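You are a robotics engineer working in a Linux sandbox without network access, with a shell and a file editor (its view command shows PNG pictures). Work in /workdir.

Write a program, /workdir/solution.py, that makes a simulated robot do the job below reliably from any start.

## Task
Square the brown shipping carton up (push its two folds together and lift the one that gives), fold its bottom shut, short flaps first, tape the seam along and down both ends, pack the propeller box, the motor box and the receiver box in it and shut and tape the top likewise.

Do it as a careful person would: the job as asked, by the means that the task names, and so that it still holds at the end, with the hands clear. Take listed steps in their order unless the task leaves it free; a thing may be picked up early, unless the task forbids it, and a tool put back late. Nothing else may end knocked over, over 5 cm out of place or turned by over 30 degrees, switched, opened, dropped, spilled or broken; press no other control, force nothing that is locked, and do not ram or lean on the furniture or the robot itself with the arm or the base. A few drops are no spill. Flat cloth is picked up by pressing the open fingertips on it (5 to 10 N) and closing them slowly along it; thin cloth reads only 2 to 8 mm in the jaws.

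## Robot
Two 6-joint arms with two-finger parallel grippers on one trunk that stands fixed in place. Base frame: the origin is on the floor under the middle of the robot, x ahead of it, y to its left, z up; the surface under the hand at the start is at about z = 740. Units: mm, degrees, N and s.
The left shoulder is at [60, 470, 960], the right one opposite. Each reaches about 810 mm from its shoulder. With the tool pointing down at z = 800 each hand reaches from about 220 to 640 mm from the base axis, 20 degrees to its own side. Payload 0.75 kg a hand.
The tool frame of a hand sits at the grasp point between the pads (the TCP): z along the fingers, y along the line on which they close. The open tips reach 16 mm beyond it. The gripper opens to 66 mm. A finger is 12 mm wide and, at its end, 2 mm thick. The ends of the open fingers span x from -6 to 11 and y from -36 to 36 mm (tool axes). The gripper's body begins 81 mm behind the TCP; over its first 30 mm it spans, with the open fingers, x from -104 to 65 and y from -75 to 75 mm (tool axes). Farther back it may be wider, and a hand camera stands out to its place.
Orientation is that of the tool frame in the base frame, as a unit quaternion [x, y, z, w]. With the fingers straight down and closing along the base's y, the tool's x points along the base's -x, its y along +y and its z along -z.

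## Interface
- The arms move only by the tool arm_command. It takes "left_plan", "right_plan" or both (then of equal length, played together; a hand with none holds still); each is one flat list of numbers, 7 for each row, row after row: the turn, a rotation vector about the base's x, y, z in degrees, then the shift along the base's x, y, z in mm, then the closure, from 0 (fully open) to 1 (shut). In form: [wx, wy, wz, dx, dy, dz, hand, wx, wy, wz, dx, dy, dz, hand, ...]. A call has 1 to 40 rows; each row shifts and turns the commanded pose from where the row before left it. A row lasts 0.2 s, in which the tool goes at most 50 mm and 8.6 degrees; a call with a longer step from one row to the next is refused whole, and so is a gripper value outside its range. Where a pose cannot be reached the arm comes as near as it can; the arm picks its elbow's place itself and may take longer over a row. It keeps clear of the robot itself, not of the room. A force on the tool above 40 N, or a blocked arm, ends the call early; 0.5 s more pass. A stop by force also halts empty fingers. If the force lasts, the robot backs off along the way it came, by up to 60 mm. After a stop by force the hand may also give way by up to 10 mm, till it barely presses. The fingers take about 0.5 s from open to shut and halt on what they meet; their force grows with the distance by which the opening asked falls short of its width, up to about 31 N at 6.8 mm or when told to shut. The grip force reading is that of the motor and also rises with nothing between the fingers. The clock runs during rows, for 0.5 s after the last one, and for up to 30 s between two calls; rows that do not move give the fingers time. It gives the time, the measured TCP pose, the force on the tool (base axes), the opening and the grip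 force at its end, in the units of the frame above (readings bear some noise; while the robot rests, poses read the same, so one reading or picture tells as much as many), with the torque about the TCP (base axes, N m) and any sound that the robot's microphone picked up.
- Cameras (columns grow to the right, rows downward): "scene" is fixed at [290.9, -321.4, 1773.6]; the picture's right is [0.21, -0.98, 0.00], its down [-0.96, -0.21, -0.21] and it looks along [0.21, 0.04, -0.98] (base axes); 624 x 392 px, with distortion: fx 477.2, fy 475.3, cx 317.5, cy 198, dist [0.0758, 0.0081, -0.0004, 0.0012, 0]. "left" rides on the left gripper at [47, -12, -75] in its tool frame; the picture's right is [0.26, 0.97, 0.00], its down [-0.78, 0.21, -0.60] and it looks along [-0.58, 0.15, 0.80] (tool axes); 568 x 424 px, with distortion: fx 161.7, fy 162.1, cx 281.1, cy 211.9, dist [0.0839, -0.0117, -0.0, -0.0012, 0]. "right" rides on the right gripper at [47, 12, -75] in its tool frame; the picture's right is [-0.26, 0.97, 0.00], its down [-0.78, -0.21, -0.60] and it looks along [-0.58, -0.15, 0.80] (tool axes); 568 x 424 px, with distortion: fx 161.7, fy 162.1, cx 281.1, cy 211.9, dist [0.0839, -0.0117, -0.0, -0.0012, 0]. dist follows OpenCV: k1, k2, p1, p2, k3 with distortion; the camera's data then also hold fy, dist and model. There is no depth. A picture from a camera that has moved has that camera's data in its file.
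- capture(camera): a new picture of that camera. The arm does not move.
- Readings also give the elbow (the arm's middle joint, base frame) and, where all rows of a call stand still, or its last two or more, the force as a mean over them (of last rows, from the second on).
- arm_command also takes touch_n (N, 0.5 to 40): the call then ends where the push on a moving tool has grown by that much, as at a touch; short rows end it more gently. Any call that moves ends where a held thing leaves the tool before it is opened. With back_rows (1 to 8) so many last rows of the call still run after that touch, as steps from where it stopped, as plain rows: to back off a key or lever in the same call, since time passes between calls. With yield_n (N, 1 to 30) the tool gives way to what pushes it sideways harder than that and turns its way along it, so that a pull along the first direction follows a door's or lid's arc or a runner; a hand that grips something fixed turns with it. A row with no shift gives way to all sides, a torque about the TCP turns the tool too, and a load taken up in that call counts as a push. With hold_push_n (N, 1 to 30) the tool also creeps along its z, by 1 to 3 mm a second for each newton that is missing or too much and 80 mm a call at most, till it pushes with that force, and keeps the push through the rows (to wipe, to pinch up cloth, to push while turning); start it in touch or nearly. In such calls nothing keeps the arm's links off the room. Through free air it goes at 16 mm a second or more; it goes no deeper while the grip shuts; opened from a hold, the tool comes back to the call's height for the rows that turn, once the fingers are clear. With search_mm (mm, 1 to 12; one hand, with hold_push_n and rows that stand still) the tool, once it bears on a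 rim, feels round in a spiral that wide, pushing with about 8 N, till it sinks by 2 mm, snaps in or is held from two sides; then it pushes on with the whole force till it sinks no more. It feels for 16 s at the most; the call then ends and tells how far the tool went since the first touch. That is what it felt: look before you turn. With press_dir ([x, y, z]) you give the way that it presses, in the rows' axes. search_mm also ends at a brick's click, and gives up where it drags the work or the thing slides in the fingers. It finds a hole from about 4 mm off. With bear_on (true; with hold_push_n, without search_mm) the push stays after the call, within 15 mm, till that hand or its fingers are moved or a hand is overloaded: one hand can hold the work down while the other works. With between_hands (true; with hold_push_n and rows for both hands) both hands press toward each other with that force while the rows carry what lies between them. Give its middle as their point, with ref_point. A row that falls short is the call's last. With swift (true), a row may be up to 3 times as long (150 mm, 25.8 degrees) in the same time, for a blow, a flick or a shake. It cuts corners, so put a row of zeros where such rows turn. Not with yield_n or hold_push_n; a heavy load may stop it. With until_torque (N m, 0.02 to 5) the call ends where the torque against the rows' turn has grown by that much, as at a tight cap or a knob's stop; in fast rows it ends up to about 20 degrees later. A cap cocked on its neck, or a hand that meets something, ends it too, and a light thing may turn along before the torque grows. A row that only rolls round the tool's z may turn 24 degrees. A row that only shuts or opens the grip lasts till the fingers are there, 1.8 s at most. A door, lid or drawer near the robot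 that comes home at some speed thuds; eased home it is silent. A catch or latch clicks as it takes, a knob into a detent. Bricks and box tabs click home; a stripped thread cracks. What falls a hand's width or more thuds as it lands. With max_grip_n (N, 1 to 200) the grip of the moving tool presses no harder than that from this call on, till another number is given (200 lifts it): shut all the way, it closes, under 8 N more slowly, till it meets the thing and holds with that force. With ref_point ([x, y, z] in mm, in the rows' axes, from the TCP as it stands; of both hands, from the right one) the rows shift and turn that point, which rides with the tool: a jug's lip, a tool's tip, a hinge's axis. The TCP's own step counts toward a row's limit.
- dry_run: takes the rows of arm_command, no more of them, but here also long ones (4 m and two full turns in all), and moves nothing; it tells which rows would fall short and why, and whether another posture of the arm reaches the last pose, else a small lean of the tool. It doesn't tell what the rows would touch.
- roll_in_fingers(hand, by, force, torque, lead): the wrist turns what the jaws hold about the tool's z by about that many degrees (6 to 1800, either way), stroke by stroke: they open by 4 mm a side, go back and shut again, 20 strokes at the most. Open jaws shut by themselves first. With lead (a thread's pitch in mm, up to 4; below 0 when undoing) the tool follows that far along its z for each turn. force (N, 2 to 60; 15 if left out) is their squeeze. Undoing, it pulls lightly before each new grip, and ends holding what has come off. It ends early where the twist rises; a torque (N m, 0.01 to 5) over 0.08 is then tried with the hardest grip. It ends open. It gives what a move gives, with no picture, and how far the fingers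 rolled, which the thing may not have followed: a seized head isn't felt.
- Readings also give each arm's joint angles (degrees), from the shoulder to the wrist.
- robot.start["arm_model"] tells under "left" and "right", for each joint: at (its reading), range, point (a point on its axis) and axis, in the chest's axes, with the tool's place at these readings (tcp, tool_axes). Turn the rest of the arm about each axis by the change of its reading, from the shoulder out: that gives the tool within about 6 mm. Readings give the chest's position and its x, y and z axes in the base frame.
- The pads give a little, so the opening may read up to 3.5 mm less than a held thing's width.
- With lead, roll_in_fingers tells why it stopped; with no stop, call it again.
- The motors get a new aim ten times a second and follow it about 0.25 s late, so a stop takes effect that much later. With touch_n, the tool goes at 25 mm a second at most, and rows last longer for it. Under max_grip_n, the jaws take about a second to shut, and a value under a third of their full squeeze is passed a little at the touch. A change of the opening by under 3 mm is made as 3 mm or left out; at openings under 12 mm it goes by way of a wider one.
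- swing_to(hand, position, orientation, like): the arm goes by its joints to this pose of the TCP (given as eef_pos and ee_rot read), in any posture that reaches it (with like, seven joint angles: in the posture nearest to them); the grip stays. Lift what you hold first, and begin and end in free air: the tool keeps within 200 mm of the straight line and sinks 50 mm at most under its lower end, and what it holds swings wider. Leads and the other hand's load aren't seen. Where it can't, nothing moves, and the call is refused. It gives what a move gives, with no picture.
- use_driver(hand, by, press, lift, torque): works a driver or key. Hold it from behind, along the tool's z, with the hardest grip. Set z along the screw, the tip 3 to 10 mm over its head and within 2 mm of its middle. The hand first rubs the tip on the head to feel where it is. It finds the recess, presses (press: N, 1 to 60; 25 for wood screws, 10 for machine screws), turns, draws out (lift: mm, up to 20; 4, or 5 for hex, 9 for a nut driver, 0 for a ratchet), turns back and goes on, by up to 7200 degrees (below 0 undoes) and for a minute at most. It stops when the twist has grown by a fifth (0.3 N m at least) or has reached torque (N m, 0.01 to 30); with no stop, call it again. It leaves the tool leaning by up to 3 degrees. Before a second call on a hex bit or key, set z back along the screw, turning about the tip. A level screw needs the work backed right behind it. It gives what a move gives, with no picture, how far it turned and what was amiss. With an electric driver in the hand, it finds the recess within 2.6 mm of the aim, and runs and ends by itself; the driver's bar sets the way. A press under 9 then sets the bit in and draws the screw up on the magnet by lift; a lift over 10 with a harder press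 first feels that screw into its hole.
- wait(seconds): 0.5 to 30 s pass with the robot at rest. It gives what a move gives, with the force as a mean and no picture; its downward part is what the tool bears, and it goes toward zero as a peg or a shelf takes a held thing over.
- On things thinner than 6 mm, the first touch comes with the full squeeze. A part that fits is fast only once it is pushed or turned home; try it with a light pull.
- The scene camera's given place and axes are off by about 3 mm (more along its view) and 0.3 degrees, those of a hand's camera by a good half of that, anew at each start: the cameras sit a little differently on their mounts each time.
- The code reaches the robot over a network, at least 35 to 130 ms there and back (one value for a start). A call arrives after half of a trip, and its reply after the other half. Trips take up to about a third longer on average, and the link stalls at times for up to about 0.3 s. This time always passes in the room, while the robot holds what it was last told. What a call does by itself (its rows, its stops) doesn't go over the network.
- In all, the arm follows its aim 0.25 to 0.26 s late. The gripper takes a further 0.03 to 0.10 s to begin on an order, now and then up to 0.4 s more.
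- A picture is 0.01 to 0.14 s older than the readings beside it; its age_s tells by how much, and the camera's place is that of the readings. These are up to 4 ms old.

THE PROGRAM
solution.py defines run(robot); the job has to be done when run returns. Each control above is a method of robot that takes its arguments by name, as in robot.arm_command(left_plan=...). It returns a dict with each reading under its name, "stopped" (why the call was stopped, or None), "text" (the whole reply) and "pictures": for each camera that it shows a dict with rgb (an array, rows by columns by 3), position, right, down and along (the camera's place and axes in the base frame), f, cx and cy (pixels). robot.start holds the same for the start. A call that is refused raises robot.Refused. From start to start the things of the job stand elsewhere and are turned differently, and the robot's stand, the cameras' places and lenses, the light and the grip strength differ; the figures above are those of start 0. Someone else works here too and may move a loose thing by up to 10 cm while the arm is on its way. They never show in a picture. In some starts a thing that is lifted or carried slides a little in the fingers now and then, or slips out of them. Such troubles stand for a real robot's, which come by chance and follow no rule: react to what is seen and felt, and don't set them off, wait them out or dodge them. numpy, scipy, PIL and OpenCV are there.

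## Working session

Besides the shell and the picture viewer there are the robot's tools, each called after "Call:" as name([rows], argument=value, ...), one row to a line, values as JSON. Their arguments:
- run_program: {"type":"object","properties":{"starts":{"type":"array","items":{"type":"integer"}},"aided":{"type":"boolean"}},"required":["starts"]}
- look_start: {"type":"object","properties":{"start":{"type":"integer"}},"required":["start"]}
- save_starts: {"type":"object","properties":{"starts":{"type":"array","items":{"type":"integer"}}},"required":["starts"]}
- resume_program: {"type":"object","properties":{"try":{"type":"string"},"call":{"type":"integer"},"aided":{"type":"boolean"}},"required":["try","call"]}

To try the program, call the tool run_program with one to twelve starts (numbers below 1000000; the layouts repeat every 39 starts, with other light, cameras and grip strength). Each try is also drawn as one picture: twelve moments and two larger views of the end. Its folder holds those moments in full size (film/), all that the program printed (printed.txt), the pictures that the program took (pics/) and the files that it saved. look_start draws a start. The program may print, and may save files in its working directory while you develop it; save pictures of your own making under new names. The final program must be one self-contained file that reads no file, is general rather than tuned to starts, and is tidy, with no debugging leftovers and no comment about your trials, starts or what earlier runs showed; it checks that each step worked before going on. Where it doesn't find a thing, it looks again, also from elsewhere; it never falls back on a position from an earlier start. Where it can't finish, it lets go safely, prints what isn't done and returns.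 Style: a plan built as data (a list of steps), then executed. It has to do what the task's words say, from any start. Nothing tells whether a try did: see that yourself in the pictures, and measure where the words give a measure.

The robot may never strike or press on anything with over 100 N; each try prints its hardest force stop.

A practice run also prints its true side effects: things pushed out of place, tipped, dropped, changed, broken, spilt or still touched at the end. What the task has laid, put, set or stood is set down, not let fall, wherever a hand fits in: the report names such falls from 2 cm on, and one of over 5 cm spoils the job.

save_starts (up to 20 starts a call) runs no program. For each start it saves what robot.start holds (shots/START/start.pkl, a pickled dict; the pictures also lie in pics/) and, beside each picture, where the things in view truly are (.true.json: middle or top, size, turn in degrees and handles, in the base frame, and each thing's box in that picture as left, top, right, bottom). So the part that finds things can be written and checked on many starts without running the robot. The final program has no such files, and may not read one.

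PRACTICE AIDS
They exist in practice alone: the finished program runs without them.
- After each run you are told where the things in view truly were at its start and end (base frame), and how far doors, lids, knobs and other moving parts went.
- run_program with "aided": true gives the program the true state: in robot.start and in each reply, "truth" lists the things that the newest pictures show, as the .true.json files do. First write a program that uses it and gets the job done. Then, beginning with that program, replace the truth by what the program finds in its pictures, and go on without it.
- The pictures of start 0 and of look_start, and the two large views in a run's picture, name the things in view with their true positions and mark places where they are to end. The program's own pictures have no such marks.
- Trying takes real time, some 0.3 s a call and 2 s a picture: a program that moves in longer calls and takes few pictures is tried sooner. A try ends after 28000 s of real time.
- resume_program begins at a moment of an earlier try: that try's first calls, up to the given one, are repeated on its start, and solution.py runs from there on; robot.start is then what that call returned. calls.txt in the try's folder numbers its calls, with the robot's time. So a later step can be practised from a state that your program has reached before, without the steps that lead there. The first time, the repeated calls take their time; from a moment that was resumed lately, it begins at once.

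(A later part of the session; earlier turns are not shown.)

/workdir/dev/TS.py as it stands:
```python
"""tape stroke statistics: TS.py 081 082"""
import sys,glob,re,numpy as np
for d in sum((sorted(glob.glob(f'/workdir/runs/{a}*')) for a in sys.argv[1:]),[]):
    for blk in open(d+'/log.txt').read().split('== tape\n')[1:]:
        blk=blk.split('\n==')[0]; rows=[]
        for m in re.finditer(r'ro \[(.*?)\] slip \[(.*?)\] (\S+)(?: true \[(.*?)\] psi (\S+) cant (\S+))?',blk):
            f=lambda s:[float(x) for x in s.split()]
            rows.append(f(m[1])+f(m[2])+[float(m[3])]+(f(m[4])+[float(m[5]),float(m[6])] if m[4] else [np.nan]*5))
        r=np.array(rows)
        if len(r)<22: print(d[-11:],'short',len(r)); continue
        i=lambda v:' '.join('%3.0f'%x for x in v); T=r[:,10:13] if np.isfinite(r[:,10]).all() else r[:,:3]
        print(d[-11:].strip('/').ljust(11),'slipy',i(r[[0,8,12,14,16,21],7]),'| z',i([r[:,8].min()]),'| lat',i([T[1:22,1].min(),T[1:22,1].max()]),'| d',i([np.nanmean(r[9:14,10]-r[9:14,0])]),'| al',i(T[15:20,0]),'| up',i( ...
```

Call:
run_program(starts=[22,2,36,38,0,7,1,4,6,8], aided=true)

```text
start 22: the program ran to its end; ended at 272 s after 153 calls; force stops 0; side effects: none; picture: runs/083_start22/film.png
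truly, at the start (base frame, mm): brown shipping carton middle [336.0, -79.0, 742.0], turned -102.0 degrees; propeller box middle [423.0, 168.0, 757.0], turned 67.0 degrees; brown shipping carton inside top [292.0, -70.0, 828.0], turned -102.0 degrees; motor box middle [226.0, 160.0, 760.0], turned -127.0 degrees; receiver box middle [558.0, 172.0, 755.0], turned -63.0 degrees; red tape gun middle [475.0, -531.0, 769.0], turned -15.0 degrees; brown shipping carton right top flap middle [383.0, -298.0, 745.0], turned to -0.0 degrees (shut 90.0, open 0.0); brown shipping carton back top flap middle [394.0, -264.0, 752.0], turned to 0.0 degrees (shut 90.0, open 0.0); brown shipping carton right wall middle [295.0, -280.0, 745.0], turned to 2.0 degrees (shut 90.0, open 0.0); brown shipping carton back wall middle [302.0, -245.0, 752.0], turned to 178.0 degrees (shut 90.0, open 0.0); brown shipping carton left wall middle [343.0, -45.0, 749.0], turned to 2.0 degrees (shut 90.0, open 0.0); brown shipping carton left bottom flap middle [255.0, -27.0, 749.0], turned to 0.0 degrees (shut 90.0, open 0.0); brown shipping carton left top flap middle [431.0, -63.0, 749.0], turned to 0.0 degrees (shut 90.0, open 0.0); brown shipping carton front bottom flap middle [244.0, -60.0, 742.0], turned to 0.0 degrees (shut 90.0, open 0.0); brown shipping carton back bottom flap middle [210.0, -227.0, 752.0], turned to 0.0 degrees (shut 90.0, open 0.0); brown shipping carton front top flap middle [428.0, -98.0, 742.0], turned to 0.0 degrees (shut 90.0, open 0.0)
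truly, at the end (base frame, mm): brown shipping carton middle [272.0, -77.0, 876.0], turned -55.0 degrees; propeller box middle [450.0, 279.0, 757.0], turned 180.0 degrees; brown shipping carton inside top [343.0, -28.0, 921.0], turned -55.0 degrees; motor box middle [321.0, 285.0, 760.0], turned 1.0 degrees; receiver box middle [584.0, 275.0, 755.0], turned 0.0 degrees; brown shipping carton right bottom flap middle [426.0, -173.0, 966.0], turned to 1.1 degrees (shut 90.0, open 0.0); brown shipping carton right wall middle [426.0, -174.0, 876.0], turned to 57.1 degrees (shut 90.0, open 0.0); brown shipping carton front bottom flap middle [272.0, -77.0, 970.0], turned to 1.2 degrees (shut 90.0, open 0.0); red tape gun middle [475.0, -531.0, 769.0], turned -15.0 degrees; brown shipping carton left bottom flap middle [290.0, 27.0, 966.0], turned to 0.5 degrees (shut 90.0, open 0.0); brown shipping carton right top flap middle [426.0, -175.0, 787.0], turned to -1.2 degrees (shut 90.0, open 0.0); brown shipping carton left wall middle [290.0, 27.0, 876.0], turned to 57.1 degrees (shut 90.0, open 0.0)
truly, parts that move: brown shipping carton right top flap turns from 90 (shut) to 0 (open) degrees: -0 at the start, -10.9 to 1.3 on the way, -1.2 at the end; brown shipping carton back top flap turns from 90 (shut) to 0 (open) degrees: 0 at the start, -1.8 to 15.4 on the way, 3.7 at the end; brown shipping carton right wall turns from 90 (shut) to 0 (open) degrees: 2 at the start, 2 to 135 on the way, 57.1 at the end; brown shipping carton back wall turns from 90 (shut) to 0 (open) degrees: 178 at the start, 45 to 178 on the way, 128.2 at the end; brown shipping carton left wall turns from 90 (shut) to 0 (open) degrees: 2 at the start, 2 to 135 on the way, 57.1 at the end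; brown shipping carton left bottom flap turns from 90 (shut) to 0 (open) degrees: 0 at the start, -0.3 to 5.1 on the way, 0.5 at the end; brown shipping carton left top flap turns from 90 (shut) to 0 (open) degrees: 0 at the start, -1.3 to 0.4 on the way, 0.4 at the end; brown shipping carton front bottom flap turns from 90 (shut) to 0 (open) degrees: 0 at the start, -7.9 to 1.4 on the way, 1.2 at the end

start 2: the program ran to its end; ended at 1313 s after 752 calls; force stops 0; side effects: none; picture: runs/083_start2/film.png
truly, at the start (base frame, mm): brown shipping carton middle [258.0, -121.0, 742.0], turned -90.0 degrees; propeller box middle [397.0, 203.0, 757.0], turned -120.0 degrees; brown shipping carton inside top [214.0, -121.0, 828.0], turned -90.0 degrees; motor box middle [384.0, 37.0, 760.0], turned -34.0 degrees; receiver box middle [506.0, 179.0, 755.0], turned 78.0 degrees; brown shipping carton back top flap middle [351.0, -292.0, 752.0], turned to 0.0 degrees (shut 90.0, open 0.0); brown shipping carton back wall middle [257.0, -291.0, 752.0], turned to 178.0 degrees (shut 90.0, open 0.0); brown shipping carton front top flap middle [352.0, -122.0, 742.0], turned to 0.0 degrees (shut 90.0, open 0.0); brown shipping carton left top flap middle [348.0, -87.0, 749.0], turned to 0.0 degrees (shut 90.0, open 0.0); brown shipping carton left wall middle [258.0, -86.0, 749.0], turned to 2.0 degrees (shut 90.0, open 0.0); brown shipping carton back bottom flap middle [164.0, -291.0, 752.0], turned to 0.0 degrees (shut 90.0, open 0.0); brown shipping carton front bottom flap middle [164.0, -121.0, 742.0], turned to 0.0 degrees (shut 90.0, open 0.0); brown shipping carton left bottom flap middle [168.0, -86.0, 749.0], turned to 0.0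 degrees (shut 90.0, open 0.0); leaflet middle [692.0, -157.0, 873.0], turned -99.0 degrees
truly, at the end (base frame, mm): brown shipping carton middle [387.0, -18.0, 792.0], turned -18.0 degrees; brown shipping carton back wall middle [339.0, -185.0, 792.0], turned to 92.1 degrees (shut 90.0, open 0.0); brown shipping carton back top flap middle [353.0, -144.0, 843.0], turned to 90.1 degrees (shut 90.0, open 0.0); red tape gun middle [459.0, -587.0, 769.0], turned 12.0 degrees; brown shipping carton right top flap middle [438.0, -127.0, 838.0], turned to 91.6 degrees (shut 90.0, open 0.0); brown shipping carton left top flap middle [288.0, -76.0, 834.0], turned to 96.5 degrees (shut 90.0, open 0.0)
truly, parts that move: brown shipping carton back top flap turns from 90 (shut) to 0 (open) degrees: 0 at the start, -60.9 to 90.3 on the way, 90.1 at the end; brown shipping carton back wall turns from 90 (shut) to 0 (open) degrees: 178 at the start, 45 to 178 on the way, 92.1 at the end; brown shipping carton front top flap turns from 90 (shut) to 0 (open) degrees: 0 at the start, -62.9 to 90.4 on the way, 90.4 at the end; brown shipping carton left top flap turns from 90 (shut) to 0 (open) degrees: 0 at the start, -1.5 to 163.6 on the way, 96.5 at the end; brown shipping carton left wall turns from 90 (shut) to 0 (open) degrees: 2 at the start, 2 to 135 on the way, 87.9 at the end; brown shipping carton back bottom flap turns from 90 (shut) to 0 (open) degrees: 0 at the start, -64.6 to 90.4 on the way, 90 at the end; brown shipping carton front bottom flap turns from 90 (shut) to 0 (open) degrees: 0 at the start, -6.8 to 90.4 on the way, 90 at the end; brown shipping carton left bottom flap turns from 90 (shut) to 0 (open) degrees: 0 at the start, -1.5 to 158.6 on the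 way, 89.8 at the end

start 36: the program ran to its end; ended at 872 s after 483 calls; force stops 0; side effects: none; picture: runs/083_start36/film.png
truly, at the start (base frame, mm): propeller box middle [655.0, 156.0, 757.0], turned -73.0 degrees; brown shipping carton inside top [454.0, -172.0, 828.0], turned -95.0 degrees; motor box middle [520.0, 51.0, 760.0], turned 27.0 degrees; receiver box middle [526.0, 170.0, 755.0], turned 171.0 degrees; brown shipping carton left bottom flap middle [412.0, -133.0, 749.0], turned to 0.0 degrees (shut 90.0, open 0.0); brown shipping carton front bottom flap middle [405.0, -167.0, 742.0], turned to 0.0 degrees (shut 90.0, open 0.0); brown shipping carton left wall middle [501.0, -141.0, 749.0], turned to 2.0 degrees (shut 90.0, open 0.0); brown shipping carton back bottom flap middle [389.0, -337.0, 752.0], turned to 0.0 degrees (shut 90.0, open 0.0); brown shipping carton right bottom flap middle [389.0, -372.0, 745.0], turned to -0.0 degrees (shut 90.0, open 0.0); brown shipping carton back wall middle [482.0, -345.0, 752.0], turned to 178.0 degrees (shut 90.0, open 0.0); brown shipping carton left top flap middle [591.0, -150.0, 749.0], turned to 0.0 degrees (shut 90.0, open 0.0); brown shipping carton front top flap middle [592.0, -185.0, 742.0], turned to 0.0 degrees (shut 90.0, open 0.0)
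truly, at the end (base frame, mm): brown shipping carton middle [417.0, -21.0, 792.0], turned -21.0 degrees; brown shipping carton back wall middle [361.0, -185.0, 792.0], turned to 92.3 degrees (shut 90.0, open 0.0); brown shipping carton back top flap middle [377.0, -145.0, 843.0], turned to 90.1 degrees (shut 90.0, open 0.0); brown shipping carton left top flap middle [316.0, -74.0, 837.0], turned to 92.7 degrees (shut 90.0, open 0.0); brown shipping carton right top flap middle [462.0, -132.0, 837.0], turned to 93.0 degrees (shut 90.0, open 0.0)
truly, parts that move: brown shipping carton left bottom flap turns from 90 (shut) to 0 (open) degrees: 0 at the start, -1.4 to 158.4 on the way, 89.8 at the end; brown shipping carton front bottom flap turns from 90 (shut) to 0 (open) degrees: 0 at the start, -8.3 to 90.4 on the way, 90 at the end; brown shipping carton left wall turns from 90 (shut) to 0 (open) degrees: 2 at the start, 2 to 135 on the way, 87.7 at the end; brown shipping carton back bottom flap turns from 90 (shut) to 0 (open) degrees: 0 at the start, -58.1 to 90.4 on the way, 90 at the end; brown shipping carton right bottom flap turns from 90 (shut) to 0 (open) degrees: -0 at the start, -0 to 157.3 on the way, 89.8 at the end; brown shipping carton back wall turns from 90 (shut) to 0 (open) degrees: 178 at the start, 45 to 178 on the way, 92.3 at the end; brown shipping carton left top flap turns from 90 (shut) to 0 (open) degrees: 0 at the start, -1.3 to 157.8 on the way, 92.7 at the end; brown shipping carton front top flap turns from 90 (shut) to 0 (open) degrees: 0 at the start, -63.9 to 90.3 on the way, 90.3 at the end

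start 38: the program ran to its end; ended at 1178 s after 693 calls; force stops 0; side effects: none; picture: runs/083_start38/film.png
truly, at the start (base frame, mm): propeller box middle [473.0, -43.0, 757.0], turned 79.0 degrees; brown shipping carton inside top [449.0, -268.0, 828.0], turned -112.0 degrees; motor box middle [351.0, 70.0, 760.0], turned -85.0 degrees; receiver box middle [576.0, -28.0, 755.0], turned -62.0 degrees; brown shipping carton back bottom flap middle [340.0, -407.0, 752.0], turned to 0.0 degrees (shut 90.0, open 0.0); brown shipping carton front bottom flap middle [404.0, -250.0, 742.0], turned to 0.0 degrees (shut 90.0, open 0.0); brown shipping carton left bottom flap middle [420.0, -218.0, 749.0], turned to 0.0 degrees (shut 90.0, open 0.0); brown shipping carton back wall middle [427.0, -442.0, 752.0], turned to 178.0 degrees (shut 90.0, open 0.0); brown shipping carton left wall middle [504.0, -252.0, 749.0], turned to 2.0 degrees (shut 90.0, open 0.0); brown shipping carton back top flap middle [514.0, -477.0, 752.0], turned to 0.0 degrees (shut 90.0, open 0.0); brown shipping carton front top flap middle [578.0, -320.0, 742.0], turned to 0.0 degrees (shut 90.0, open 0.0); brown shipping carton left top flap middle [587.0, -286.0, 749.0], turned to 0.0 degrees (shut 90.0, open 0.0)
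truly, at the end (base frame, mm): brown shipping carton middle [394.0, -17.0, 792.0], turned -20.0 degrees; brown shipping carton back wall middle [340.0, -182.0, 792.0], turned to 92.1 degrees (shut 90.0, open 0.0); brown shipping carton back top flap middle [355.0, -142.0, 843.0], turned to 90.2 degrees (shut 90.0, open 0.0); brown shipping carton left top flap middle [293.0, -71.0, 835.0], turned to 95.3 degrees (shut 90.0, open 0.0); brown shipping carton right top flap middle [440.0, -128.0, 837.0], turned to 92.9 degrees (shut 90.0, open 0.0)
truly, parts that move: brown shipping carton back bottom flap turns from 90 (shut) to 0 (open) degrees: 0 at the start, -63.9 to 90.4 on the way, 90 at the end; brown shipping carton front bottom flap turns from 90 (shut) to 0 (open) degrees: 0 at the start, -6.5 to 90.4 on the way, 90 at the end; brown shipping carton left bottom flap turns from 90 (shut) to 0 (open) degrees: 0 at the start, -1.6 to 158.4 on the way, 89.8 at the end; brown shipping carton back wall turns from 90 (shut) to 0 (open) degrees: 178 at the start, 45 to 178 on the way, 92.1 at the end; brown shipping carton left wall turns from 90 (shut) to 0 (open) degrees: 2 at the start, 2 to 135 on the way, 87.9 at the end; brown shipping carton back top flap turns from 90 (shut) to 0 (open) degrees: 0 at the start, -67.7 to 90.4 on the way, 90.2 at the end; brown shipping carton front top flap turns from 90 (shut) to 0 (open) degrees: 0 at the start, -65.3 to 90.4 on the way, 90.4 at the end; brown shipping carton left top flap turns from 90 (shut) to 0 (open) degrees: 0 at the start, -1.3 to 162.6 on the way, 95.3 at the end

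start 0: the program ran to its end; ended at 878 s after 498 calls; force stops 0; side effects: none; picture: runs/083_start0/film.png
truly, at the start (base frame, mm): brown shipping carton middle [500.0, -244.0, 742.0], turned -83.0 degrees; propeller box middle [535.0, 101.0, 757.0], turned -159.0 degrees; brown shipping carton inside top [455.0, -250.0, 828.0], turned -83.0 degrees; motor box middle [435.0, -39.0, 760.0], turned 26.0 degrees; receiver box middle [573.0, -38.0, 755.0], turned 43.0 degrees; brown shipping carton front bottom flap middle [407.0, -256.0, 742.0], turned to 0.0 degrees (shut 90.0, open 0.0); brown shipping carton left bottom flap middle [406.0, -221.0, 749.0], turned to 0.0 degrees (shut 90.0, open 0.0); brown shipping carton back bottom flap middle [428.0, -425.0, 752.0], turned to 0.0 degrees (shut 90.0, open 0.0); brown shipping carton left wall middle [495.0, -210.0, 749.0], turned to 2.0 degrees (shut 90.0, open 0.0); brown shipping carton back wall middle [521.0, -413.0, 752.0], turned to 178.0 degrees (shut 90.0, open 0.0); brown shipping carton left top flap middle [584.0, -198.0, 749.0], turned to 0.0 degrees (shut 90.0, open 0.0); brown shipping carton front top flap middle [593.0, -232.0, 742.0], turned to 0.0 degrees (shut 90.0, open 0.0); brown shipping carton back top flap middle [614.0, -401.0, 752.0], turned to 0.0 degrees (shut 90.0, open 0.0)
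truly, at the end (base frame, mm): brown shipping carton middle [423.0, -21.0, 792.0], turned -20.0 degrees; brown shipping carton back wall middle [370.0, -187.0, 792.0], turned to 92.3 degrees (shut 90.0, open 0.0); brown shipping carton back top flap middle [385.0, -146.0, 843.0], turned to 90.2 degrees (shut 90.0, open 0.0); brown shipping carton left top flap middle [323.0, -76.0, 836.0], turned to 93.9 degrees (shut 90.0, open 0.0); brown shipping carton right top flap middle [470.0, -132.0, 837.0], turned to 93.0 degrees (shut 90.0, open 0.0)
truly, parts that move: brown shipping carton front bottom flap turns from 90 (shut) to 0 (open) degrees: 0 at the start, -7.4 to 90.3 on the way, 90 at the end; brown shipping carton left bottom flap turns from 90 (shut) to 0 (open) degrees: 0 at the start, -1.4 to 157.1 on the way, 89.8 at the end; brown shipping carton back bottom flap turns from 90 (shut) to 0 (open) degrees: 0 at the start, -60.5 to 90.4 on the way, 90 at the end; brown shipping carton left wall turns from 90 (shut) to 0 (open) degrees: 2 at the start, 2 to 135 on the way, 87.7 at the end; brown shipping carton back wall turns from 90 (shut) to 0 (open) degrees: 178 at the start, 45 to 178 on the way, 92.3 at the end; brown shipping carton left top flap turns from 90 (shut) to 0 (open) degrees: 0 at the start, -1.3 to 159.8 on the way, 93.9 at the end; brown shipping carton front top flap turns from 90 (shut) to 0 (open) degrees: 0 at the start, -64.2 to 90.4 on the way, 90.4 at the end; brown shipping carton back top flap turns from 90 (shut) to 0 (open) degrees: 0 at the start, -63.4 to 90.4 on the way, 90.2 at the end

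start 7: the program ran to its end; ended at 1305 s after 624 calls; force stops 0; side effects: none; picture: runs/083_start7/film.png
truly, at the start (base frame, mm): brown shipping carton middle [358.0, -87.0, 742.0], turned -90.0 degrees; propeller box middle [438.0, 136.0, 757.0], turned -81.0 degrees; brown shipping carton inside top [313.0, -88.0, 828.0], turned -90.0 degrees; motor box middle [307.0, 244.0, 760.0], turned -111.0 degrees; receiver box middle [588.0, 163.0, 755.0], turned 159.0 degrees; brown shipping carton left wall middle [358.0, -52.0, 749.0], turned to 2.0 degrees (shut 90.0, open 0.0); brown shipping carton left bottom flap middle [268.0, -53.0, 749.0], turned to 0.0 degrees (shut 90.0, open 0.0); brown shipping carton left top flap middle [447.0, -51.0, 749.0], turned to 0.0 degrees (shut 90.0, open 0.0); brown shipping carton front bottom flap middle [264.0, -88.0, 742.0], turned to 0.0 degrees (shut 90.0, open 0.0); brown shipping carton front top flap middle [452.0, -86.0, 742.0], turned to 0.0 degrees (shut 90.0, open 0.0); brown shipping carton back bottom flap middle [265.0, -258.0, 752.0], turned to 0.0 degrees (shut 90.0, open 0.0); brown shipping carton back wall middle [359.0, -257.0, 752.0], turned to 178.0 degrees (shut 90.0, open 0.0); brown shipping carton back top flap middle [453.0, -256.0, 752.0], turned to 0.0 degrees (shut 90.0, open 0.0)
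truly, at the end (base frame, mm): brown shipping carton middle [392.0, -18.0, 792.0], turned -20.0 degrees; red tape gun middle [450.0, -507.0, 769.0], turned 5.0 degrees; brown shipping carton back wall middle [338.0, -183.0, 792.0], turned to 92.3 degrees (shut 90.0, open 0.0); brown shipping carton back top flap middle [353.0, -143.0, 843.0], turned to 90.1 degrees (shut 90.0, open 0.0); brown shipping carton right top flap middle [438.0, -129.0, 837.0], turned to 93.3 degrees (shut 90.0, open 0.0); brown shipping carton left top flap middle [291.0, -72.0, 836.0], turned to 94.4 degrees (shut 90.0, open 0.0)
truly, parts that move: brown shipping carton left wall turns from 90 (shut) to 0 (open) degrees: 2 at the start, 2 to 135 on the way, 87.7 at the end; brown shipping carton left bottom flap turns from 90 (shut) to 0 (open) degrees: 0 at the start, -0.8 to 157 on the way, 89.8 at the end; brown shipping carton left top flap turns from 90 (shut) to 0 (open) degrees: 0 at the start, -1.3 to 161 on the way, 94.4 at the end; brown shipping carton front bottom flap turns from 90 (shut) to 0 (open) degrees: 0 at the start, -7.3 to 90.3 on the way, 90 at the end; brown shipping carton front top flap turns from 90 (shut) to 0 (open) degrees: 0 at the start, -64.7 to 90.4 on the way, 90.4 at the end; brown shipping carton back bottom flap turns from 90 (shut) to 0 (open) degrees: 0 at the start, -64.4 to 90.4 on the way, 90 at the end; brown shipping carton back wall turns from 90 (shut) to 0 (open) degrees: 178 at the start, 45 to 178 on the way, 92.3 at the end; brown shipping carton back top flap turns from 90 (shut) to 0 (open) degrees: 0 at the start, -66.3 to 90.4 on the way, 90.1 at the end

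start 1: the program ran to its end; ended at 1122 s after 626 calls; force stops 0; side effects: none; picture: runs/083_start1/film.png
truly, at the start (base frame, mm): propeller box middle [562.0, 2.0, 757.0], turned 134.0 degrees; brown shipping carton inside top [330.0, -160.0, 828.0], turned -101.0 degrees; motor box middle [302.0, 178.0, 760.0], turned 98.0 degrees; receiver box middle [421.0, 115.0, 755.0], turned -75.0 degrees; brown shipping carton back top flap middle [435.0, -352.0, 752.0], turned to 0.0 degrees (shut 90.0, open 0.0); brown shipping carton back wall middle [343.0, -335.0, 752.0], turned to 178.0 degrees (shut 90.0, open 0.0); brown shipping carton front top flap middle [466.0, -185.0, 742.0], turned to 0.0 degrees (shut 90.0, open 0.0); brown shipping carton back bottom flap middle [250.0, -318.0, 752.0], turned to 0.0 degrees (shut 90.0, open 0.0); brown shipping carton left top flap middle [469.0, -150.0, 749.0], turned to 0.0 degrees (shut 90.0, open 0.0); brown shipping carton left wall middle [380.0, -133.0, 749.0], turned to 2.0 degrees (shut 90.0, open 0.0); red tape gun middle [469.0, -577.0, 769.0], turned -13.0 degrees; brown shipping carton front bottom flap middle [282.0, -151.0, 742.0], turned to 0.0 degrees (shut 90.0, open 0.0); brown shipping carton left bottom flap middle [292.0, -117.0, 749.0], turned to 0.0 degrees (shut 90.0, open 0.0); leaflet middle [768.0, -207.0, 873.0], turned -92.0 degrees
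truly, at the end (base frame, mm): brown shipping carton middle [389.0, -23.0, 792.0], turned -19.0 degrees; brown shipping carton back wall middle [337.0, -188.0, 792.0], turned to 92.1 degrees (shut 90.0, open 0.0); brown shipping carton back top flap middle [351.0, -148.0, 843.0], turned to 90.2 degrees (shut 90.0, open 0.0); red tape gun middle [469.0, -562.0, 769.0], turned 1.0 degrees; brown shipping carton left top flap middle [289.0, -78.0, 834.0], turned to 96.2 degrees (shut 90.0, open 0.0); brown shipping carton right top flap middle [437.0, -133.0, 837.0], turned to 92.9 degrees (shut 90.0, open 0.0)
truly, parts that move: brown shipping carton back top flap turns from 90 (shut) to 0 (open) degrees: 0 at the start, -64.3 to 90.5 on the way, 90.2 at the end; brown shipping carton back wall turns from 90 (shut) to 0 (open) degrees: 178 at the start, 45 to 178 on the way, 92.1 at the end; brown shipping carton front top flap turns from 90 (shut) to 0 (open) degrees: 0 at the start, -63.6 to 90.5 on the way, 90.4 at the end; brown shipping carton back bottom flap turns from 90 (shut) to 0 (open) degrees: 0 at the start, -62.5 to 90.4 on the way, 90 at the end; brown shipping carton left top flap turns from 90 (shut) to 0 (open) degrees: 0 at the start, -1.3 to 163.5 on the way, 96.2 at the end; brown shipping carton left wall turns from 90 (shut) to 0 (open) degrees: 2 at the start, 2 to 135 on the way, 87.9 at the end; brown shipping carton front bottom flap turns from 90 (shut) to 0 (open) degrees: 0 at the start, -7.2 to 90.4 on the way, 90 at the end; brown shipping carton left bottom flap turns from 90 (shut) to 0 (open) degrees: 0 at the start, -1.4 to 158.2 on the way, 89.8 at the end

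start 4: the program ran to its end; ended at 934 s after 509 calls; force stops 0; side effects: none; picture: runs/083_start4/film.png
truly, at the start (base frame, mm): brown shipping carton middle [358.0, -122.0, 742.0], turned -87.0 degrees; propeller box middle [416.0, 124.0, 757.0], turned -74.0 degrees; brown shipping carton inside top [314.0, -124.0, 828.0], turned -87.0 degrees; motor box middle [606.0, 73.0, 760.0], turned 113.0 degrees; receiver box middle [527.0, 243.0, 755.0], turned 96.0 degrees; brown shipping carton left bottom flap middle [267.0, -91.0, 749.0], turned to 0.0 degrees (shut 90.0, open 0.0); brown shipping carton front bottom flap middle [265.0, -126.0, 742.0], turned to 0.0 degrees (shut 90.0, open 0.0); brown shipping carton left wall middle [357.0, -87.0, 749.0], turned to 2.0 degrees (shut 90.0, open 0.0); brown shipping carton back bottom flap middle [272.0, -296.0, 752.0], turned to 0.0 degrees (shut 90.0, open 0.0); brown shipping carton back wall middle [366.0, -292.0, 752.0], turned to 178.0 degrees (shut 90.0, open 0.0); brown shipping carton left top flap middle [447.0, -83.0, 749.0], turned to 0.0 degrees (shut 90.0, open 0.0); brown shipping carton front top flap middle [452.0, -118.0, 742.0], turned to 0.0 degrees (shut 90.0, open 0.0); brown shipping carton back top flap middle [460.0, -287.0, 752.0], turned to 0.0 degrees (shut 90.0, open 0.0)
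truly, at the end (base frame, mm): brown shipping carton middle [393.0, -23.0, 792.0], turned -21.0 degrees; brown shipping carton back wall middle [337.0, -187.0, 792.0], turned to 92.1 degrees (shut 90.0, open 0.0); brown shipping carton back top flap middle [352.0, -147.0, 843.0], turned to 90.1 degrees (shut 90.0, open 0.0); brown shipping carton right top flap middle [438.0, -134.0, 837.0], turned to 93.1 degrees (shut 90.0, open 0.0); brown shipping carton left top flap middle [292.0, -76.0, 835.0], turned to 95.0 degrees (shut 90.0, open 0.0)
truly, parts that move: brown shipping carton left bottom flap turns from 90 (shut) to 0 (open) degrees: 0 at the start, -1.3 to 158.9 on the way, 89.8 at the end; brown shipping carton front bottom flap turns from 90 (shut) to 0 (open) degrees: 0 at the start, -8 to 90.4 on the way, 90 at the end; brown shipping carton left wall turns from 90 (shut) to 0 (open) degrees: 2 at the start, 2 to 135 on the way, 87.9 at the end; brown shipping carton back bottom flap turns from 90 (shut) to 0 (open) degrees: 0 at the start, -63.1 to 90.4 on the way, 90 at the end; brown shipping carton back wall turns from 90 (shut) to 0 (open) degrees: 178 at the start, 45 to 178 on the way, 92.1 at the end; brown shipping carton left top flap turns from 90 (shut) to 0 (open) degrees: 0 at the start, -1 to 161.8 on the way, 95 at the end; brown shipping carton front top flap turns from 90 (shut) to 0 (open) degrees: 0 at the start, -63.2 to 90.4 on the way, 90.4 at the end; brown shipping carton back top flap turns from 90 (shut) to 0 (open) degrees: 0 at the start, -64.6 to 90.4 on the way, 90.1 at the end

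start 6: the program ran to its end; ended at 747 s after 450 calls; force stops 1, the hardest at 40 N; side effects: none; picture: runs/083_start6/film.png
truly, at the start (base frame, mm): propeller box middle [485.0, 119.0, 757.0], turned 67.0 degrees; brown shipping carton inside top [456.0, -125.0, 828.0], turned -123.0 degrees; motor box middle [343.0, 237.0, 760.0], turned 54.0 degrees; receiver box middle [508.0, 262.0, 755.0], turned -89.0 degrees; brown shipping carton back bottom flap middle [322.0, -240.0, 752.0], turned to 0.0 degrees (shut 90.0, open 0.0); brown shipping carton front bottom flap middle [415.0, -98.0, 742.0], turned to 0.0 degrees (shut 90.0, open 0.0); brown shipping carton back wall middle [400.0, -292.0, 752.0], turned to 178.0 degrees (shut 90.0, open 0.0); brown shipping carton left bottom flap middle [437.0, -71.0, 749.0], turned to 0.0 degrees (shut 90.0, open 0.0); brown shipping carton left wall middle [513.0, -120.0, 749.0], turned to 2.0 degrees (shut 90.0, open 0.0); brown shipping carton back top flap middle [479.0, -343.0, 752.0], turned to 0.0 degrees (shut 90.0, open 0.0); brown shipping carton front top flap middle [572.0, -201.0, 742.0], turned to 0.0 degrees (shut 90.0, open 0.0); brown shipping carton left top flap middle [588.0, -170.0, 749.0], turned to 0.0 degrees (shut 90.0, open 0.0)
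truly, at the end (base frame, mm): brown shipping carton middle [387.0, -10.0, 876.0], turned 165.0 degrees; propeller box middle [547.0, 290.0, 757.0], turned -179.0 degrees; brown shipping carton inside top [364.0, -93.0, 921.0], turned 165.0 degrees; motor box middle [303.0, 289.0, 760.0], turned -180.0 degrees; receiver box middle [413.0, 289.0, 755.0], turned 0.0 degrees; brown shipping carton back wall middle [336.0, -176.0, 876.0], turned to 92.0 degrees (shut 90.0, open 0.0); brown shipping carton back bottom flap middle [347.0, -134.0, 927.0], turned to 90.1 degrees (shut 90.0, open 0.0); brown shipping carton back top flap middle [335.0, -177.0, 783.0], turned to -1.3 degrees (shut 90.0, open 0.0); brown shipping carton right bottom flap middle [285.0, -73.0, 920.0], turned to 94.7 degrees (shut 90.0, open 0.0); brown shipping carton left bottom flap middle [438.0, -112.0, 921.0], turned to 92.5 degrees (shut 90.0, open 0.0); red tape gun middle [502.0, -549.0, 769.0], turned 26.0 degrees; brown shipping carton right wall middle [244.0, -61.0, 876.0], turned to 88.0 degrees (shut 90.0, open 0.0); brown shipping carton front bottom flap middle [376.0, -51.0, 927.0], turned to 90.3 degrees (shut 90.0, open 0.0); brown shipping carton left wall middle [479.0, -125.0, 876.0], turned to 88.0 degrees (shut 90.0, open 0.0)
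truly, parts that move: brown shipping carton back bottom flap turns from 90 (shut) to 0 (open) degrees: 0 at the start, -63 to 90.5 on the way, 90.1 at the end; brown shipping carton front bottom flap turns from 90 (shut) to 0 (open) degrees: 0 at the start, -6.8 to 90.4 on the way, 90.3 at the end; brown shipping carton back wall turns from 90 (shut) to 0 (open) degrees: 178 at the start, 45 to 178 on the way, 92 at the end; brown shipping carton left bottom flap turns from 90 (shut) to 0 (open) degrees: 0 at the start, -1.4 to 158.6 on the way, 92.5 at the end; brown shipping carton left wall turns from 90 (shut) to 0 (open) degrees: 2 at the start, 2 to 135 on the way, 88 at the end; brown shipping carton back top flap turns from 90 (shut) to 0 (open) degrees: 0 at the start, -10.2 to 1.8 on the way, -1.3 at the end; brown shipping carton front top flap turns from 90 (shut) to 0 (open) degrees: 0 at the start, 0 to 4.5 on the way, 0.4 at the end; brown shipping carton left top flap turns from 90 (shut) to 0 (open) degrees: 0 at the start, -1.3 to 0 on the way, -0.8 at the end

start 8: the program ran to its end; ended at 827 s after 444 calls; force stops 0; side effects: none; picture: runs/083_start8/film.png
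truly, at the start (base frame, mm): brown shipping carton middle [373.0, -100.0, 742.0], turned -83.0 degrees; propeller box middle [433.0, 250.0, 757.0], turned 83.0 degrees; brown shipping carton inside top [328.0, -105.0, 828.0], turned -83.0 degrees; motor box middle [303.0, 112.0, 760.0], turned -103.0 degrees; receiver box middle [563.0, 161.0, 755.0], turned 32.0 degrees; brown shipping carton back wall middle [394.0, -268.0, 752.0], turned to 178.0 degrees (shut 90.0, open 0.0); brown shipping carton left wall middle [368.0, -65.0, 749.0], turned to 2.0 degrees (shut 90.0, open 0.0); brown shipping carton back bottom flap middle [300.0, -280.0, 752.0], turned to 0.0 degrees (shut 90.0, open 0.0); brown shipping carton back top flap middle [487.0, -257.0, 752.0], turned to 0.0 degrees (shut 90.0, open 0.0); brown shipping carton front bottom flap middle [280.0, -111.0, 742.0], turned to 0.0 degrees (shut 90.0, open 0.0); brown shipping carton left bottom flap middle [279.0, -76.0, 749.0], turned to 0.0 degrees (shut 90.0, open 0.0); brown shipping carton front top flap middle [466.0, -88.0, 742.0], turned to 0.0 degrees (shut 90.0, open 0.0); brown shipping carton left top flap middle [458.0, -54.0, 749.0], turned to 0.0 degrees (shut 90.0, open 0.0); red tape gun middle [442.0, -481.0, 769.0], turned -2.0 degrees
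truly, at the end (base frame, mm): brown shipping carton middle [393.0, -20.0, 792.0], turned -20.0 degrees; red tape gun middle [441.0, -466.0, 769.0], turned 11.0 degrees; brown shipping carton back wall middle [339.0, -185.0, 792.0], turned to 92.3 degrees (shut 90.0, open 0.0); brown shipping carton back top flap middle [354.0, -144.0, 843.0], turned to 90.1 degrees (shut 90.0, open 0.0); brown shipping carton right top flap middle [439.0, -131.0, 837.0], turned to 93.1 degrees (shut 90.0, open 0.0); brown shipping carton left top flap middle [293.0, -74.0, 836.0], turned to 94.7 degrees (shut 90.0, open 0.0)
truly, parts that move: brown shipping carton back wall turns from 90 (shut) to 0 (open) degrees: 178 at the start, 45 to 178 on the way, 92.3 at the end; brown shipping carton left wall turns from 90 (shut) to 0 (open) degrees: 2 at the start, 2 to 135 on the way, 87.7 at the end; brown shipping carton back bottom flap turns from 90 (shut) to 0 (open) degrees: 0 at the start, -61.5 to 90.4 on the way, 90 at the end; brown shipping carton back top flap turns from 90 (shut) to 0 (open) degrees: 0 at the start, -64.4 to 90.4 on the way, 90.1 at the end; brown shipping carton front bottom flap turns from 90 (shut) to 0 (open) degrees: 0 at the start, -6.9 to 90.4 on the way, 90 at the end; brown shipping carton left bottom flap turns from 90 (shut) to 0 (open) degrees: 0 at the start, -1.5 to 158.8 on the way, 89.8 at the end; brown shipping carton front top flap turns from 90 (shut) to 0 (open) degrees: 0 at the start, -63 to 90.4 on the way, 90.4 at the end; brown shipping carton left top flap turns from 90 (shut) to 0 (open) degrees: 0 at the start, -1.3 to 161.3 on the way, 94.7 at the end
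```

```bash
cd /workdir; dev/S 083; python3 dev/TS.py 083
```

```text
== 083_start0: ALL DONE [498 878s  [1.0, 1.0, 1.0 [1.0, 1.0, 1.0  0.7 1.0; 0.27 1.0; 0.89 1.0;
== 083_start1: ALL DONE [626 1122s  [1.0, 0.0, 1 [1.0, 0.1, 1 [1.0, 1.0, 1.0 [1.0, 1.0, 1.0  0.0 1.0; 0.26 0.82; 0.93 1.0;
     shut and tape the bottom: it did not work
     shut and tape the bottom: it did not work
== 083_start2: ALL DONE [752 1313s  [1.0, 0.2, 1 [1.0, 0.6, 1 [1.0, 0.6, 1 [1.0, 1.0, 1.0 [1.0, 1.0, 1.0  0.0 1.0; 0.37 1.0; 0.92 1.0;
     shut and tape the bottom: it did not work
     shut and tape the bottom: stopped in row 18 (right hand): the held thing left the tool; the commanded pose is now the measured one
     shut and tape the bottom: it did not work
== 083_start22: FAILED fold the bottom's short flaps [153 272s  
     fold the bottom's short flaps: it did not work
     fold the bottom's short flaps: the right hand cannot reach [ 561. -189.  884.]
     fold the bottom's short flaps: the right hand cannot reach [ 562. -189.  884.]
     fold the bottom's short flaps: the right hand cannot reach [ 562. -189.  884.]
== 083_start36: ALL DONE [483 872s  [1.0, 1.0, 1.0 [1.0, 1.0, 1.0  0.94 1.0; 0.7 0.98; 1.2 1.0;
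== 083_start38: ALL DONE [693 1178s  [0.99, 0.4, 1 [0.99, 1.0, 1.0 [1.0, 0.4, 1 [0.98, 1.0, 1.0  0.0 1.0; 0.22 0.87; 0.96 1.0;
     shut and tape the bottom: it did not work
     shut and tape the top: it did not work
== 083_start4: FAILED put the tape gun back and clear the hands [509 934s  [0.84, 1.0, 1.0 [0.89, 1.0, 1.0  0.52 1.0; 0.71 0.98; 0.93 1.0;
     put the tape gun back and clear the hands: it did not work
     put the tape gun back and clear the hands: it did not work
     put the tape gun back and clear the hands: it did not work
     put the tape gun back and clear the hands: it did not work
== 083_start6: FAILED shut and tape the bottom [450 747s  [0.98, 0.0, 1 [1.0, 0.1, 1 [1.0, 0.0, 1 
     shut and tape the bottom: it did not work
     shut and tape the bottom: it did not work
     shut and tape the bottom: it did not work
     shut and tape the bottom: stopped in row 5 (right hand): the force on the tool passed its limit at 40 N (the readings are from aft
== 083_start7: ALL DONE [624 1304s  [1.0, 1.0, 1.0 [1.0, 1.0, 1.0  0.04 1.0; 1.02 1.0; 0.99 1.0;
     shut and tape the top: the right hand finds no grip on the tape gun
     shut and tape the top: stopped in row 8 (right hand): the held thing left the tool; the commanded pose is now the measured one
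     shut and tape the top: the right hand finds no grip on the tape gun
== 083_start8: ALL DONE [444 827s  [1.0, 1.0, 1.0 [1.0, 1.0, 1.0  0.0 1.0; 0.84 1.0; 0.9 1.0;
083_start0  slipy   2   2   2   2   3   5 | z  -7 | lat  -8   4 | d  10 | al 111 135 138 144 139 | up -41   1   0  -3 -13 -30 -44 | psi  25  26 | cut 2
083_start0  slipy   3   3   5   5   5  10 | z  -9 | lat -12   9 | d   3 | al 101 113 141 136 132 | up -44  12 -10  -3 -17 -35 -50 | psi  25  27 | cut 2
083_start1  slipy   3   3   9  12  11  15 | z -11 | lat  -6  16 | d  13 | al 108 122 157 146 138 | up -44  10 -27 -10 -19 -40 -55 | psi  25  27 | cut 2
083_start1  slipy   2   3   4   4   4   8 | z  -9 | lat  -9   9 | d  11 | al 106 121 150 147 138 | up -41  10 -15  -9 -18 -37 -49 | psi  25  26 | cut 2
083_start1  slipy   3   4  14  17  14  23 | z -12 | lat  -6  20 | d  11 | al 102 117 159 143 138 | up -43  10 -31 -10 -24 -42 -60 | psi  26  28 | cut 2
083_start1  slipy  12   9  15  16  16  16 | z  -9 | lat  -6  14 | d   7 | al 107 146 134 142 133 | up -43 -16   0 -10 -19 -36 -51 | psi  26  27 | cut 2
083_start2  slipy   2   2   4   9   8  11 | z -10 | lat  -9  10 | d  12 | al 109 124 156 146 138 | up -43   9 -24  -6 -18 -38 -54 | psi  24  27 | cut 2
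083_start2  slipy   3   2   1   1   1   4 | z  -8 | lat -13   1 | d  10 | al 110 121 144 143 138 | up -42  10 -11  -1 -14 -35 -52 | psi  24  26 | cut 2
083_start2  slipy   1   2   1   2   3   4 | z  -8 | lat  -9   2 | d  11 | al 112 140 136 144 138 | up -35  -4   4  -1 -13 -33 -46 | psi  25  26 | cut 2
083_start2  slipy  -4  -3  -4  -4  -2  -3 | z  -7 | lat  -9  -0 | d  12 | al 114 140 140 146 139 | up -35  -5   6  -1 -11 -29 -47 | psi  24  26 | cut 2
083_start2  slipy   1   1   3   5   5   5 | z -11 | lat -13   8 | d   6 | al 106 156 133 142 133 | up -35 -24   1  -6 -16 -32 -45 | psi  26  26 | cut 2
083_start36 slipy   3   2   1   1   2   2 | z  -7 | lat -10   3 | d   9 | al 107 120 140 145 138 | up -42  10  -5  -2 -15 -32 -44 | psi  26  25 | cut 3
083_start36 slipy   5   3   2   2   2   1 | z  -8 | lat -12   2 | d   3 | al 103 114 137 138 133 | up -42  11  -5  -2 -14 -31 -43 | psi  25  25 | cut 2
083_start38 slipy   1   2   2   2   3   4 | z  -7 | lat -12   4 | d  10 | al 114 141 144 149 138 | up -41  -5  -0  -1 -13 -29 -43 | psi  24  25 | cut 3
083_start38 slipy   1   1   1   1   3   3 | z  -8 | lat -12   3 | d   9 | al 113 143 141 149 139 | up -42  -9   2  -6 -16 -31 -46 | psi  24  25 | cut 3
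083_start38 slipy  -3  -4  -5  -5  -3  -4 | z  -7 | lat  -8   5 | d  -5 | al  99 110 120 145 134 | up -41  12  11 -19 -16 -30 -46 | psi  24  24 | cut 2
083_start38 slipy   1   1   1   1   1   1 | z  -8 | lat  -4   5 | d   3 | al 104 115 140 139 133 | up -41  13  -7  -3 -17 -31 -47 | psi  25  26 | cut 2
083_start4  slipy  15  15  21  23  22  26 | z  -9 | lat  -8  11 | d  14 | al 107 123 153 139 138 | up -43   9 -23  -4 -19 -36 -50 | psi  25  26 | cut 2
083_start4  slipy   2   3   2   2   2   2 | z  -9 | lat  -6   6 | d   5 | al  97 108 142 137 132 | up -41  13 -16  -6 -18 -35 -49 | psi  25  26 | cut 2
083_start6  slipy   3   3  10  12  11  14 | z -12 | lat -17  12 | d  10 | al 112 126 170 177 159 | up -43   9 -32 -41 -50 -64 -80 | psi  38  38 | cut 4
083_start6  slipy   3   4  16  18  17  21 | z -14 | lat -20  14 | d  11 | al 113 180 185 191 175 | up -47 -39 -42 -51 -60 -75 -90 | psi  42  42 | cut 1
083_start6  slipy   3   4  21  22  22  24 | z -17 | lat -15  23 | d  11 | al 108 126 197 203 185 | up -44   9 -55 -65 -75 -91 -103 | psi  48  46 | cut 4
083_start7  slipy  -4  -2  -4  -4  -4  -2 | z  -8 | lat  -5   3 | d   8 | al 104 117 141 138 139 | up -41  10  -8  -4 -18 -36 -45 | psi  24  24 | cut 3
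083_start7  slipy  -2  -2  -1  -1  -1  -1 | z  -8 | lat  -9   5 | d  -2 | al  92  99 111 143 132 | up -36  14  12 -21 -22 -38 -52 | psi  25  26 | cut 2
083_start8  slipy   1   1   1   1   2   4 | z  -8 | lat -14   2 | d  11 | al 110 123 152 146 139 | up -44  10 -17  -3 -15 -31 -49 | psi  24  26 | cut 3
083_start8  slipy   2   3   3   3   3   6 | z  -8 | lat -11   3 | d   4 | al 106 117 146 140 134 | up -44  11 -14  -4 -16 -33 -46 | psi  24  25 | cut 2
```

```bash
cd /workdir; cat dev/mont.py | head -30; for s in 1 2 38; do grep -n -B5 "^    sealed" runs/083_start$s/log.txt | grep -E "L p|sealed" | cut -c1-70 | grep -B3 sealed | head -24; done; ls runs/083_start1/pics | grep left.png | tr '\n' ' '; ls runs/083_start2/pics | grep left.png | tr '\n' ' '; ls runs/083_start38/pics | grep left.png | tr '\n' ' '
```

```text
import sys,cv2,numpy as np,glob
# mont.py out cols scale files...
out,cols,sc=sys.argv[1],int(sys.argv[2]),float(sys.argv[3]); fs=sys.argv[4:]
ims=[]
for f in fs:
    im=cv2.imread(f); c=np.zeros((424,624,3),np.uint8); im=im[:424,:624]; c[:im.shape[0],:im.shape[1]]=im
    c=cv2.resize(c,None,fx=sc,fy=sc,interpolation=cv2.INTER_CUBIC if sc>1 else cv2.INTER_AREA)
    cv2.putText(c,f.split('/')[-1][:-4],(4,16),0,0.55,(0,255,255),2); ims.append(c)
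while len(ims)%cols: ims.append(ims[0]*0)
cv2.imwrite(out,np.vstack([np.hstack(ims[i:i+cols]) for i in range(0,len(ims),cols)]))
261-[225 391s]  L p[221 -31 947] e[1 0 -3] r[0 0 0] F[0 -12 -4] w66
262-[227 393s]  L p[168 -50 976] e[2 -1 1] r[0 0 0] F[3 10 1] w66
263-[229 399s]  L p[238 443 1052] e[-2 3 2] r[0 -1 0] F[4 0 3] w66
264:    sealed [np.float64(1.0), np.float64(0.0), 1] {'name': 'red tap
--
362-[323 552s]  L p[215 -42 945] e[-1 -3 -6] r[1 0 0] F[-1 -11 -4] w66
363-[325 555s]  L p[163 -56 978] e[1 1 3] r[0 0 0] F[2 9 0] w66
364-[327 561s]  L p[233 443 1051] e[-7 3 1] r[0 0 0] F[5 -2 4] w66
365:    sealed [np.float64(1.0), np.float64(0.1), 1] {'name': 'red tap
459-[416 706s]  L p[179 -103 918] e[-9 -2 -14] r[1 0 -1] F[2 14 2] w66
460-[418 711s]  L p[241 444 1053] e[1 4 3] r[0 -1 1] F[4 -1 3] w66
463:    sealed [np.float64(1.0), np.float64(1.0), np.float64(1.0)] {'n
696-[621 1105s]  L p[170 -31 881] e[-5 -2 -8] r[0 1 0] F[1 8 2] w66
697-[623 1111s]  L p[236 444 1052] e[-4 4 2] r[0 0 0] F[5 -2 3] w66
700:    sealed [np.float64(1.0), np.float64(1.0), np.float64(1.0)] {'n
259-[225 390s]  L p[213 -20 947] e[2 -1 -3] r[1 0 0] F[-1 -11 -4] w66
260-[227 394s]  L p[151 -52 968] e[0 1 0] r[0 0 0] F[2 11 0] w66
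261-[229 400s]  L p[239 445 1055] e[-1 5 5] r[0 -1 0] F[5 0 4] w66
262:    sealed [np.float64(1.0), np.float64(0.2), 1] {'name': 'red tap
--
359-[321 549s]  L p[212 -25 949] e[4 -1 -1] r[1 0 2] F[-1 -10 -4] w66
360-[323 553s]  L p[151 -60 971] e[3 -1 3] r[0 -1 0] F[2 11 0] w66
361-[325 559s]  L p[241 440 1060] e[1 0 10] r[1 -1 1] F[5 -1 4] w66
362:    sealed [np.float64(1.0), np.float64(0.6), 1] {'name': 'red tap
--
461-[421 713s]  L p[208 -30 947] e[2 -1 -3] r[1 0 1] F[-1 -13 -4] w66
462-[423 716s]  L p[148 -65 970] e[2 -1 2] r[0 -1 0] F[3 12 0] w66
463-[425 722s]  L p[241 439 1061] e[1 -1 11] r[1 -1 1] F[5 -2 3] w66
464:    sealed [np.float64(1.0), np.float64(0.6), 1] {'name': 'red tap
561-[517 869s]  L p[185 -88 928] e[4 3 -8] r[2 1 -1] F[0 13 1] w66
562-[519 874s]  L p[244 439 1063] e[4 -1 13] r[0 -1 1] F[5 -3 4] w66
565:    sealed [np.float64(1.0), np.float64(1.0), np.float64(1.0)] {'n
823-[747 1296s]  L p[190 14 888] e[7 7 -2] r[2 0 2] F[-1 -1 3] w66
824-[749 1302s]  L p[242 447 1053] e[2 7 3] r[3 0 2] F[5 -1 4] w66
827:    sealed [np.float64(1.0), np.float64(1.0), np.float64(1.0)] {'n
324-[280 462s]  L p[224 -30 945] e[3 1 -4] r[0 0 0] F[0 -11 -3] w66
325-[282 464s]  L p[169 -47 973] e[2 1 0] r[0 0 0] F[2 9 0] w66
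326-[284 470s]  L p[234 440 1050] e[-6 0 0] r[0 -1 0] F[5 -2 2] w66
327:    sealed [np.float64(0.990909090909091), np.float64(0.4), 1] {'n
425-[377 611s]  L p[197 -83 927] e[4 5 -5] r[1 1 1] F[1 13 2] w66
426-[379 617s]  L p[241 439 1054] e[1 -1 4] r[0 -1 0] F[4 0 3] w66
429:    sealed [np.float64(0.990909090909091), np.float64(1.0), np.flo
--
669-[590 1009s]  L p[201 -18 901] e[1 1 -6] r[1 0 0] F[0 -10 -5] w66
670-[592 1013s]  L p[183 -41 903] e[1 0 2] r[0 0 0] F[1 12 1] w66
671-[594 1018s]  L p[236 439 1052] e[-4 -1 2] r[0 -1 0] F[5 -1 4] w66
672:    sealed [np.float64(1.0), np.float64(0.4), 1] {'name': 'red tap
771-[688 1161s]  L p[183 -20 883] e[5 -1 -5] r[0 0 1] F[0 8 4] w66
772-[690 1167s]  L p[235 438 1050] e[-5 -2 0] r[0 0 -1] F[3 -1 2] w66
775:    sealed [np.float64(0.9818181818181818), np.float64(1.0), np.fl
000_left.png 006_left.png 009_left.png 013_left.png 016_left.png 020_left.png 024_left.png 030_left.png 044_left.png 058_left.png 255_left.png 257_left.png 259_left.png 358_left.png 360_left.png 362_left.png 457_left.png 487_left.png 506_left.png 524_left.png 665_left.png 000_left.png 006_left.png 009_left.png 013_left.png 016_left.png 020_left.png 024_left.png 031_left.png 045_left.png 059_left.png 256_left.png 258_left.png 260_left.png 357_left.png 359_left.png 361_left.png 461_left.png 463_left.png 465_left.png 562_left.png 596_left.png 617_left.png 639_left.png 794_left.png 000_left.png 005_left.png 009_left.png 012_left.png 016_left.png 019_left.png 023_left.png 029_left.png 067_left.png 083_left.png 096_left.png 311_left.png 313_left.png 315_left.png 414_left.png 446_left.png 464_left.png 481_left.png 628_left.png 630_left.png 632_left.png 729_left.png 
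```

```bash
cd /workdir; R=runs/083_start; python3 dev/mont.py v/m.png 3 0.8 ${R}1/pics/{255,358,457}_left.png ${R}2/pics/{256,357,562}_left.png ${R}38/pics/{311,414,628}_left.png
```

```text
(no output)
```

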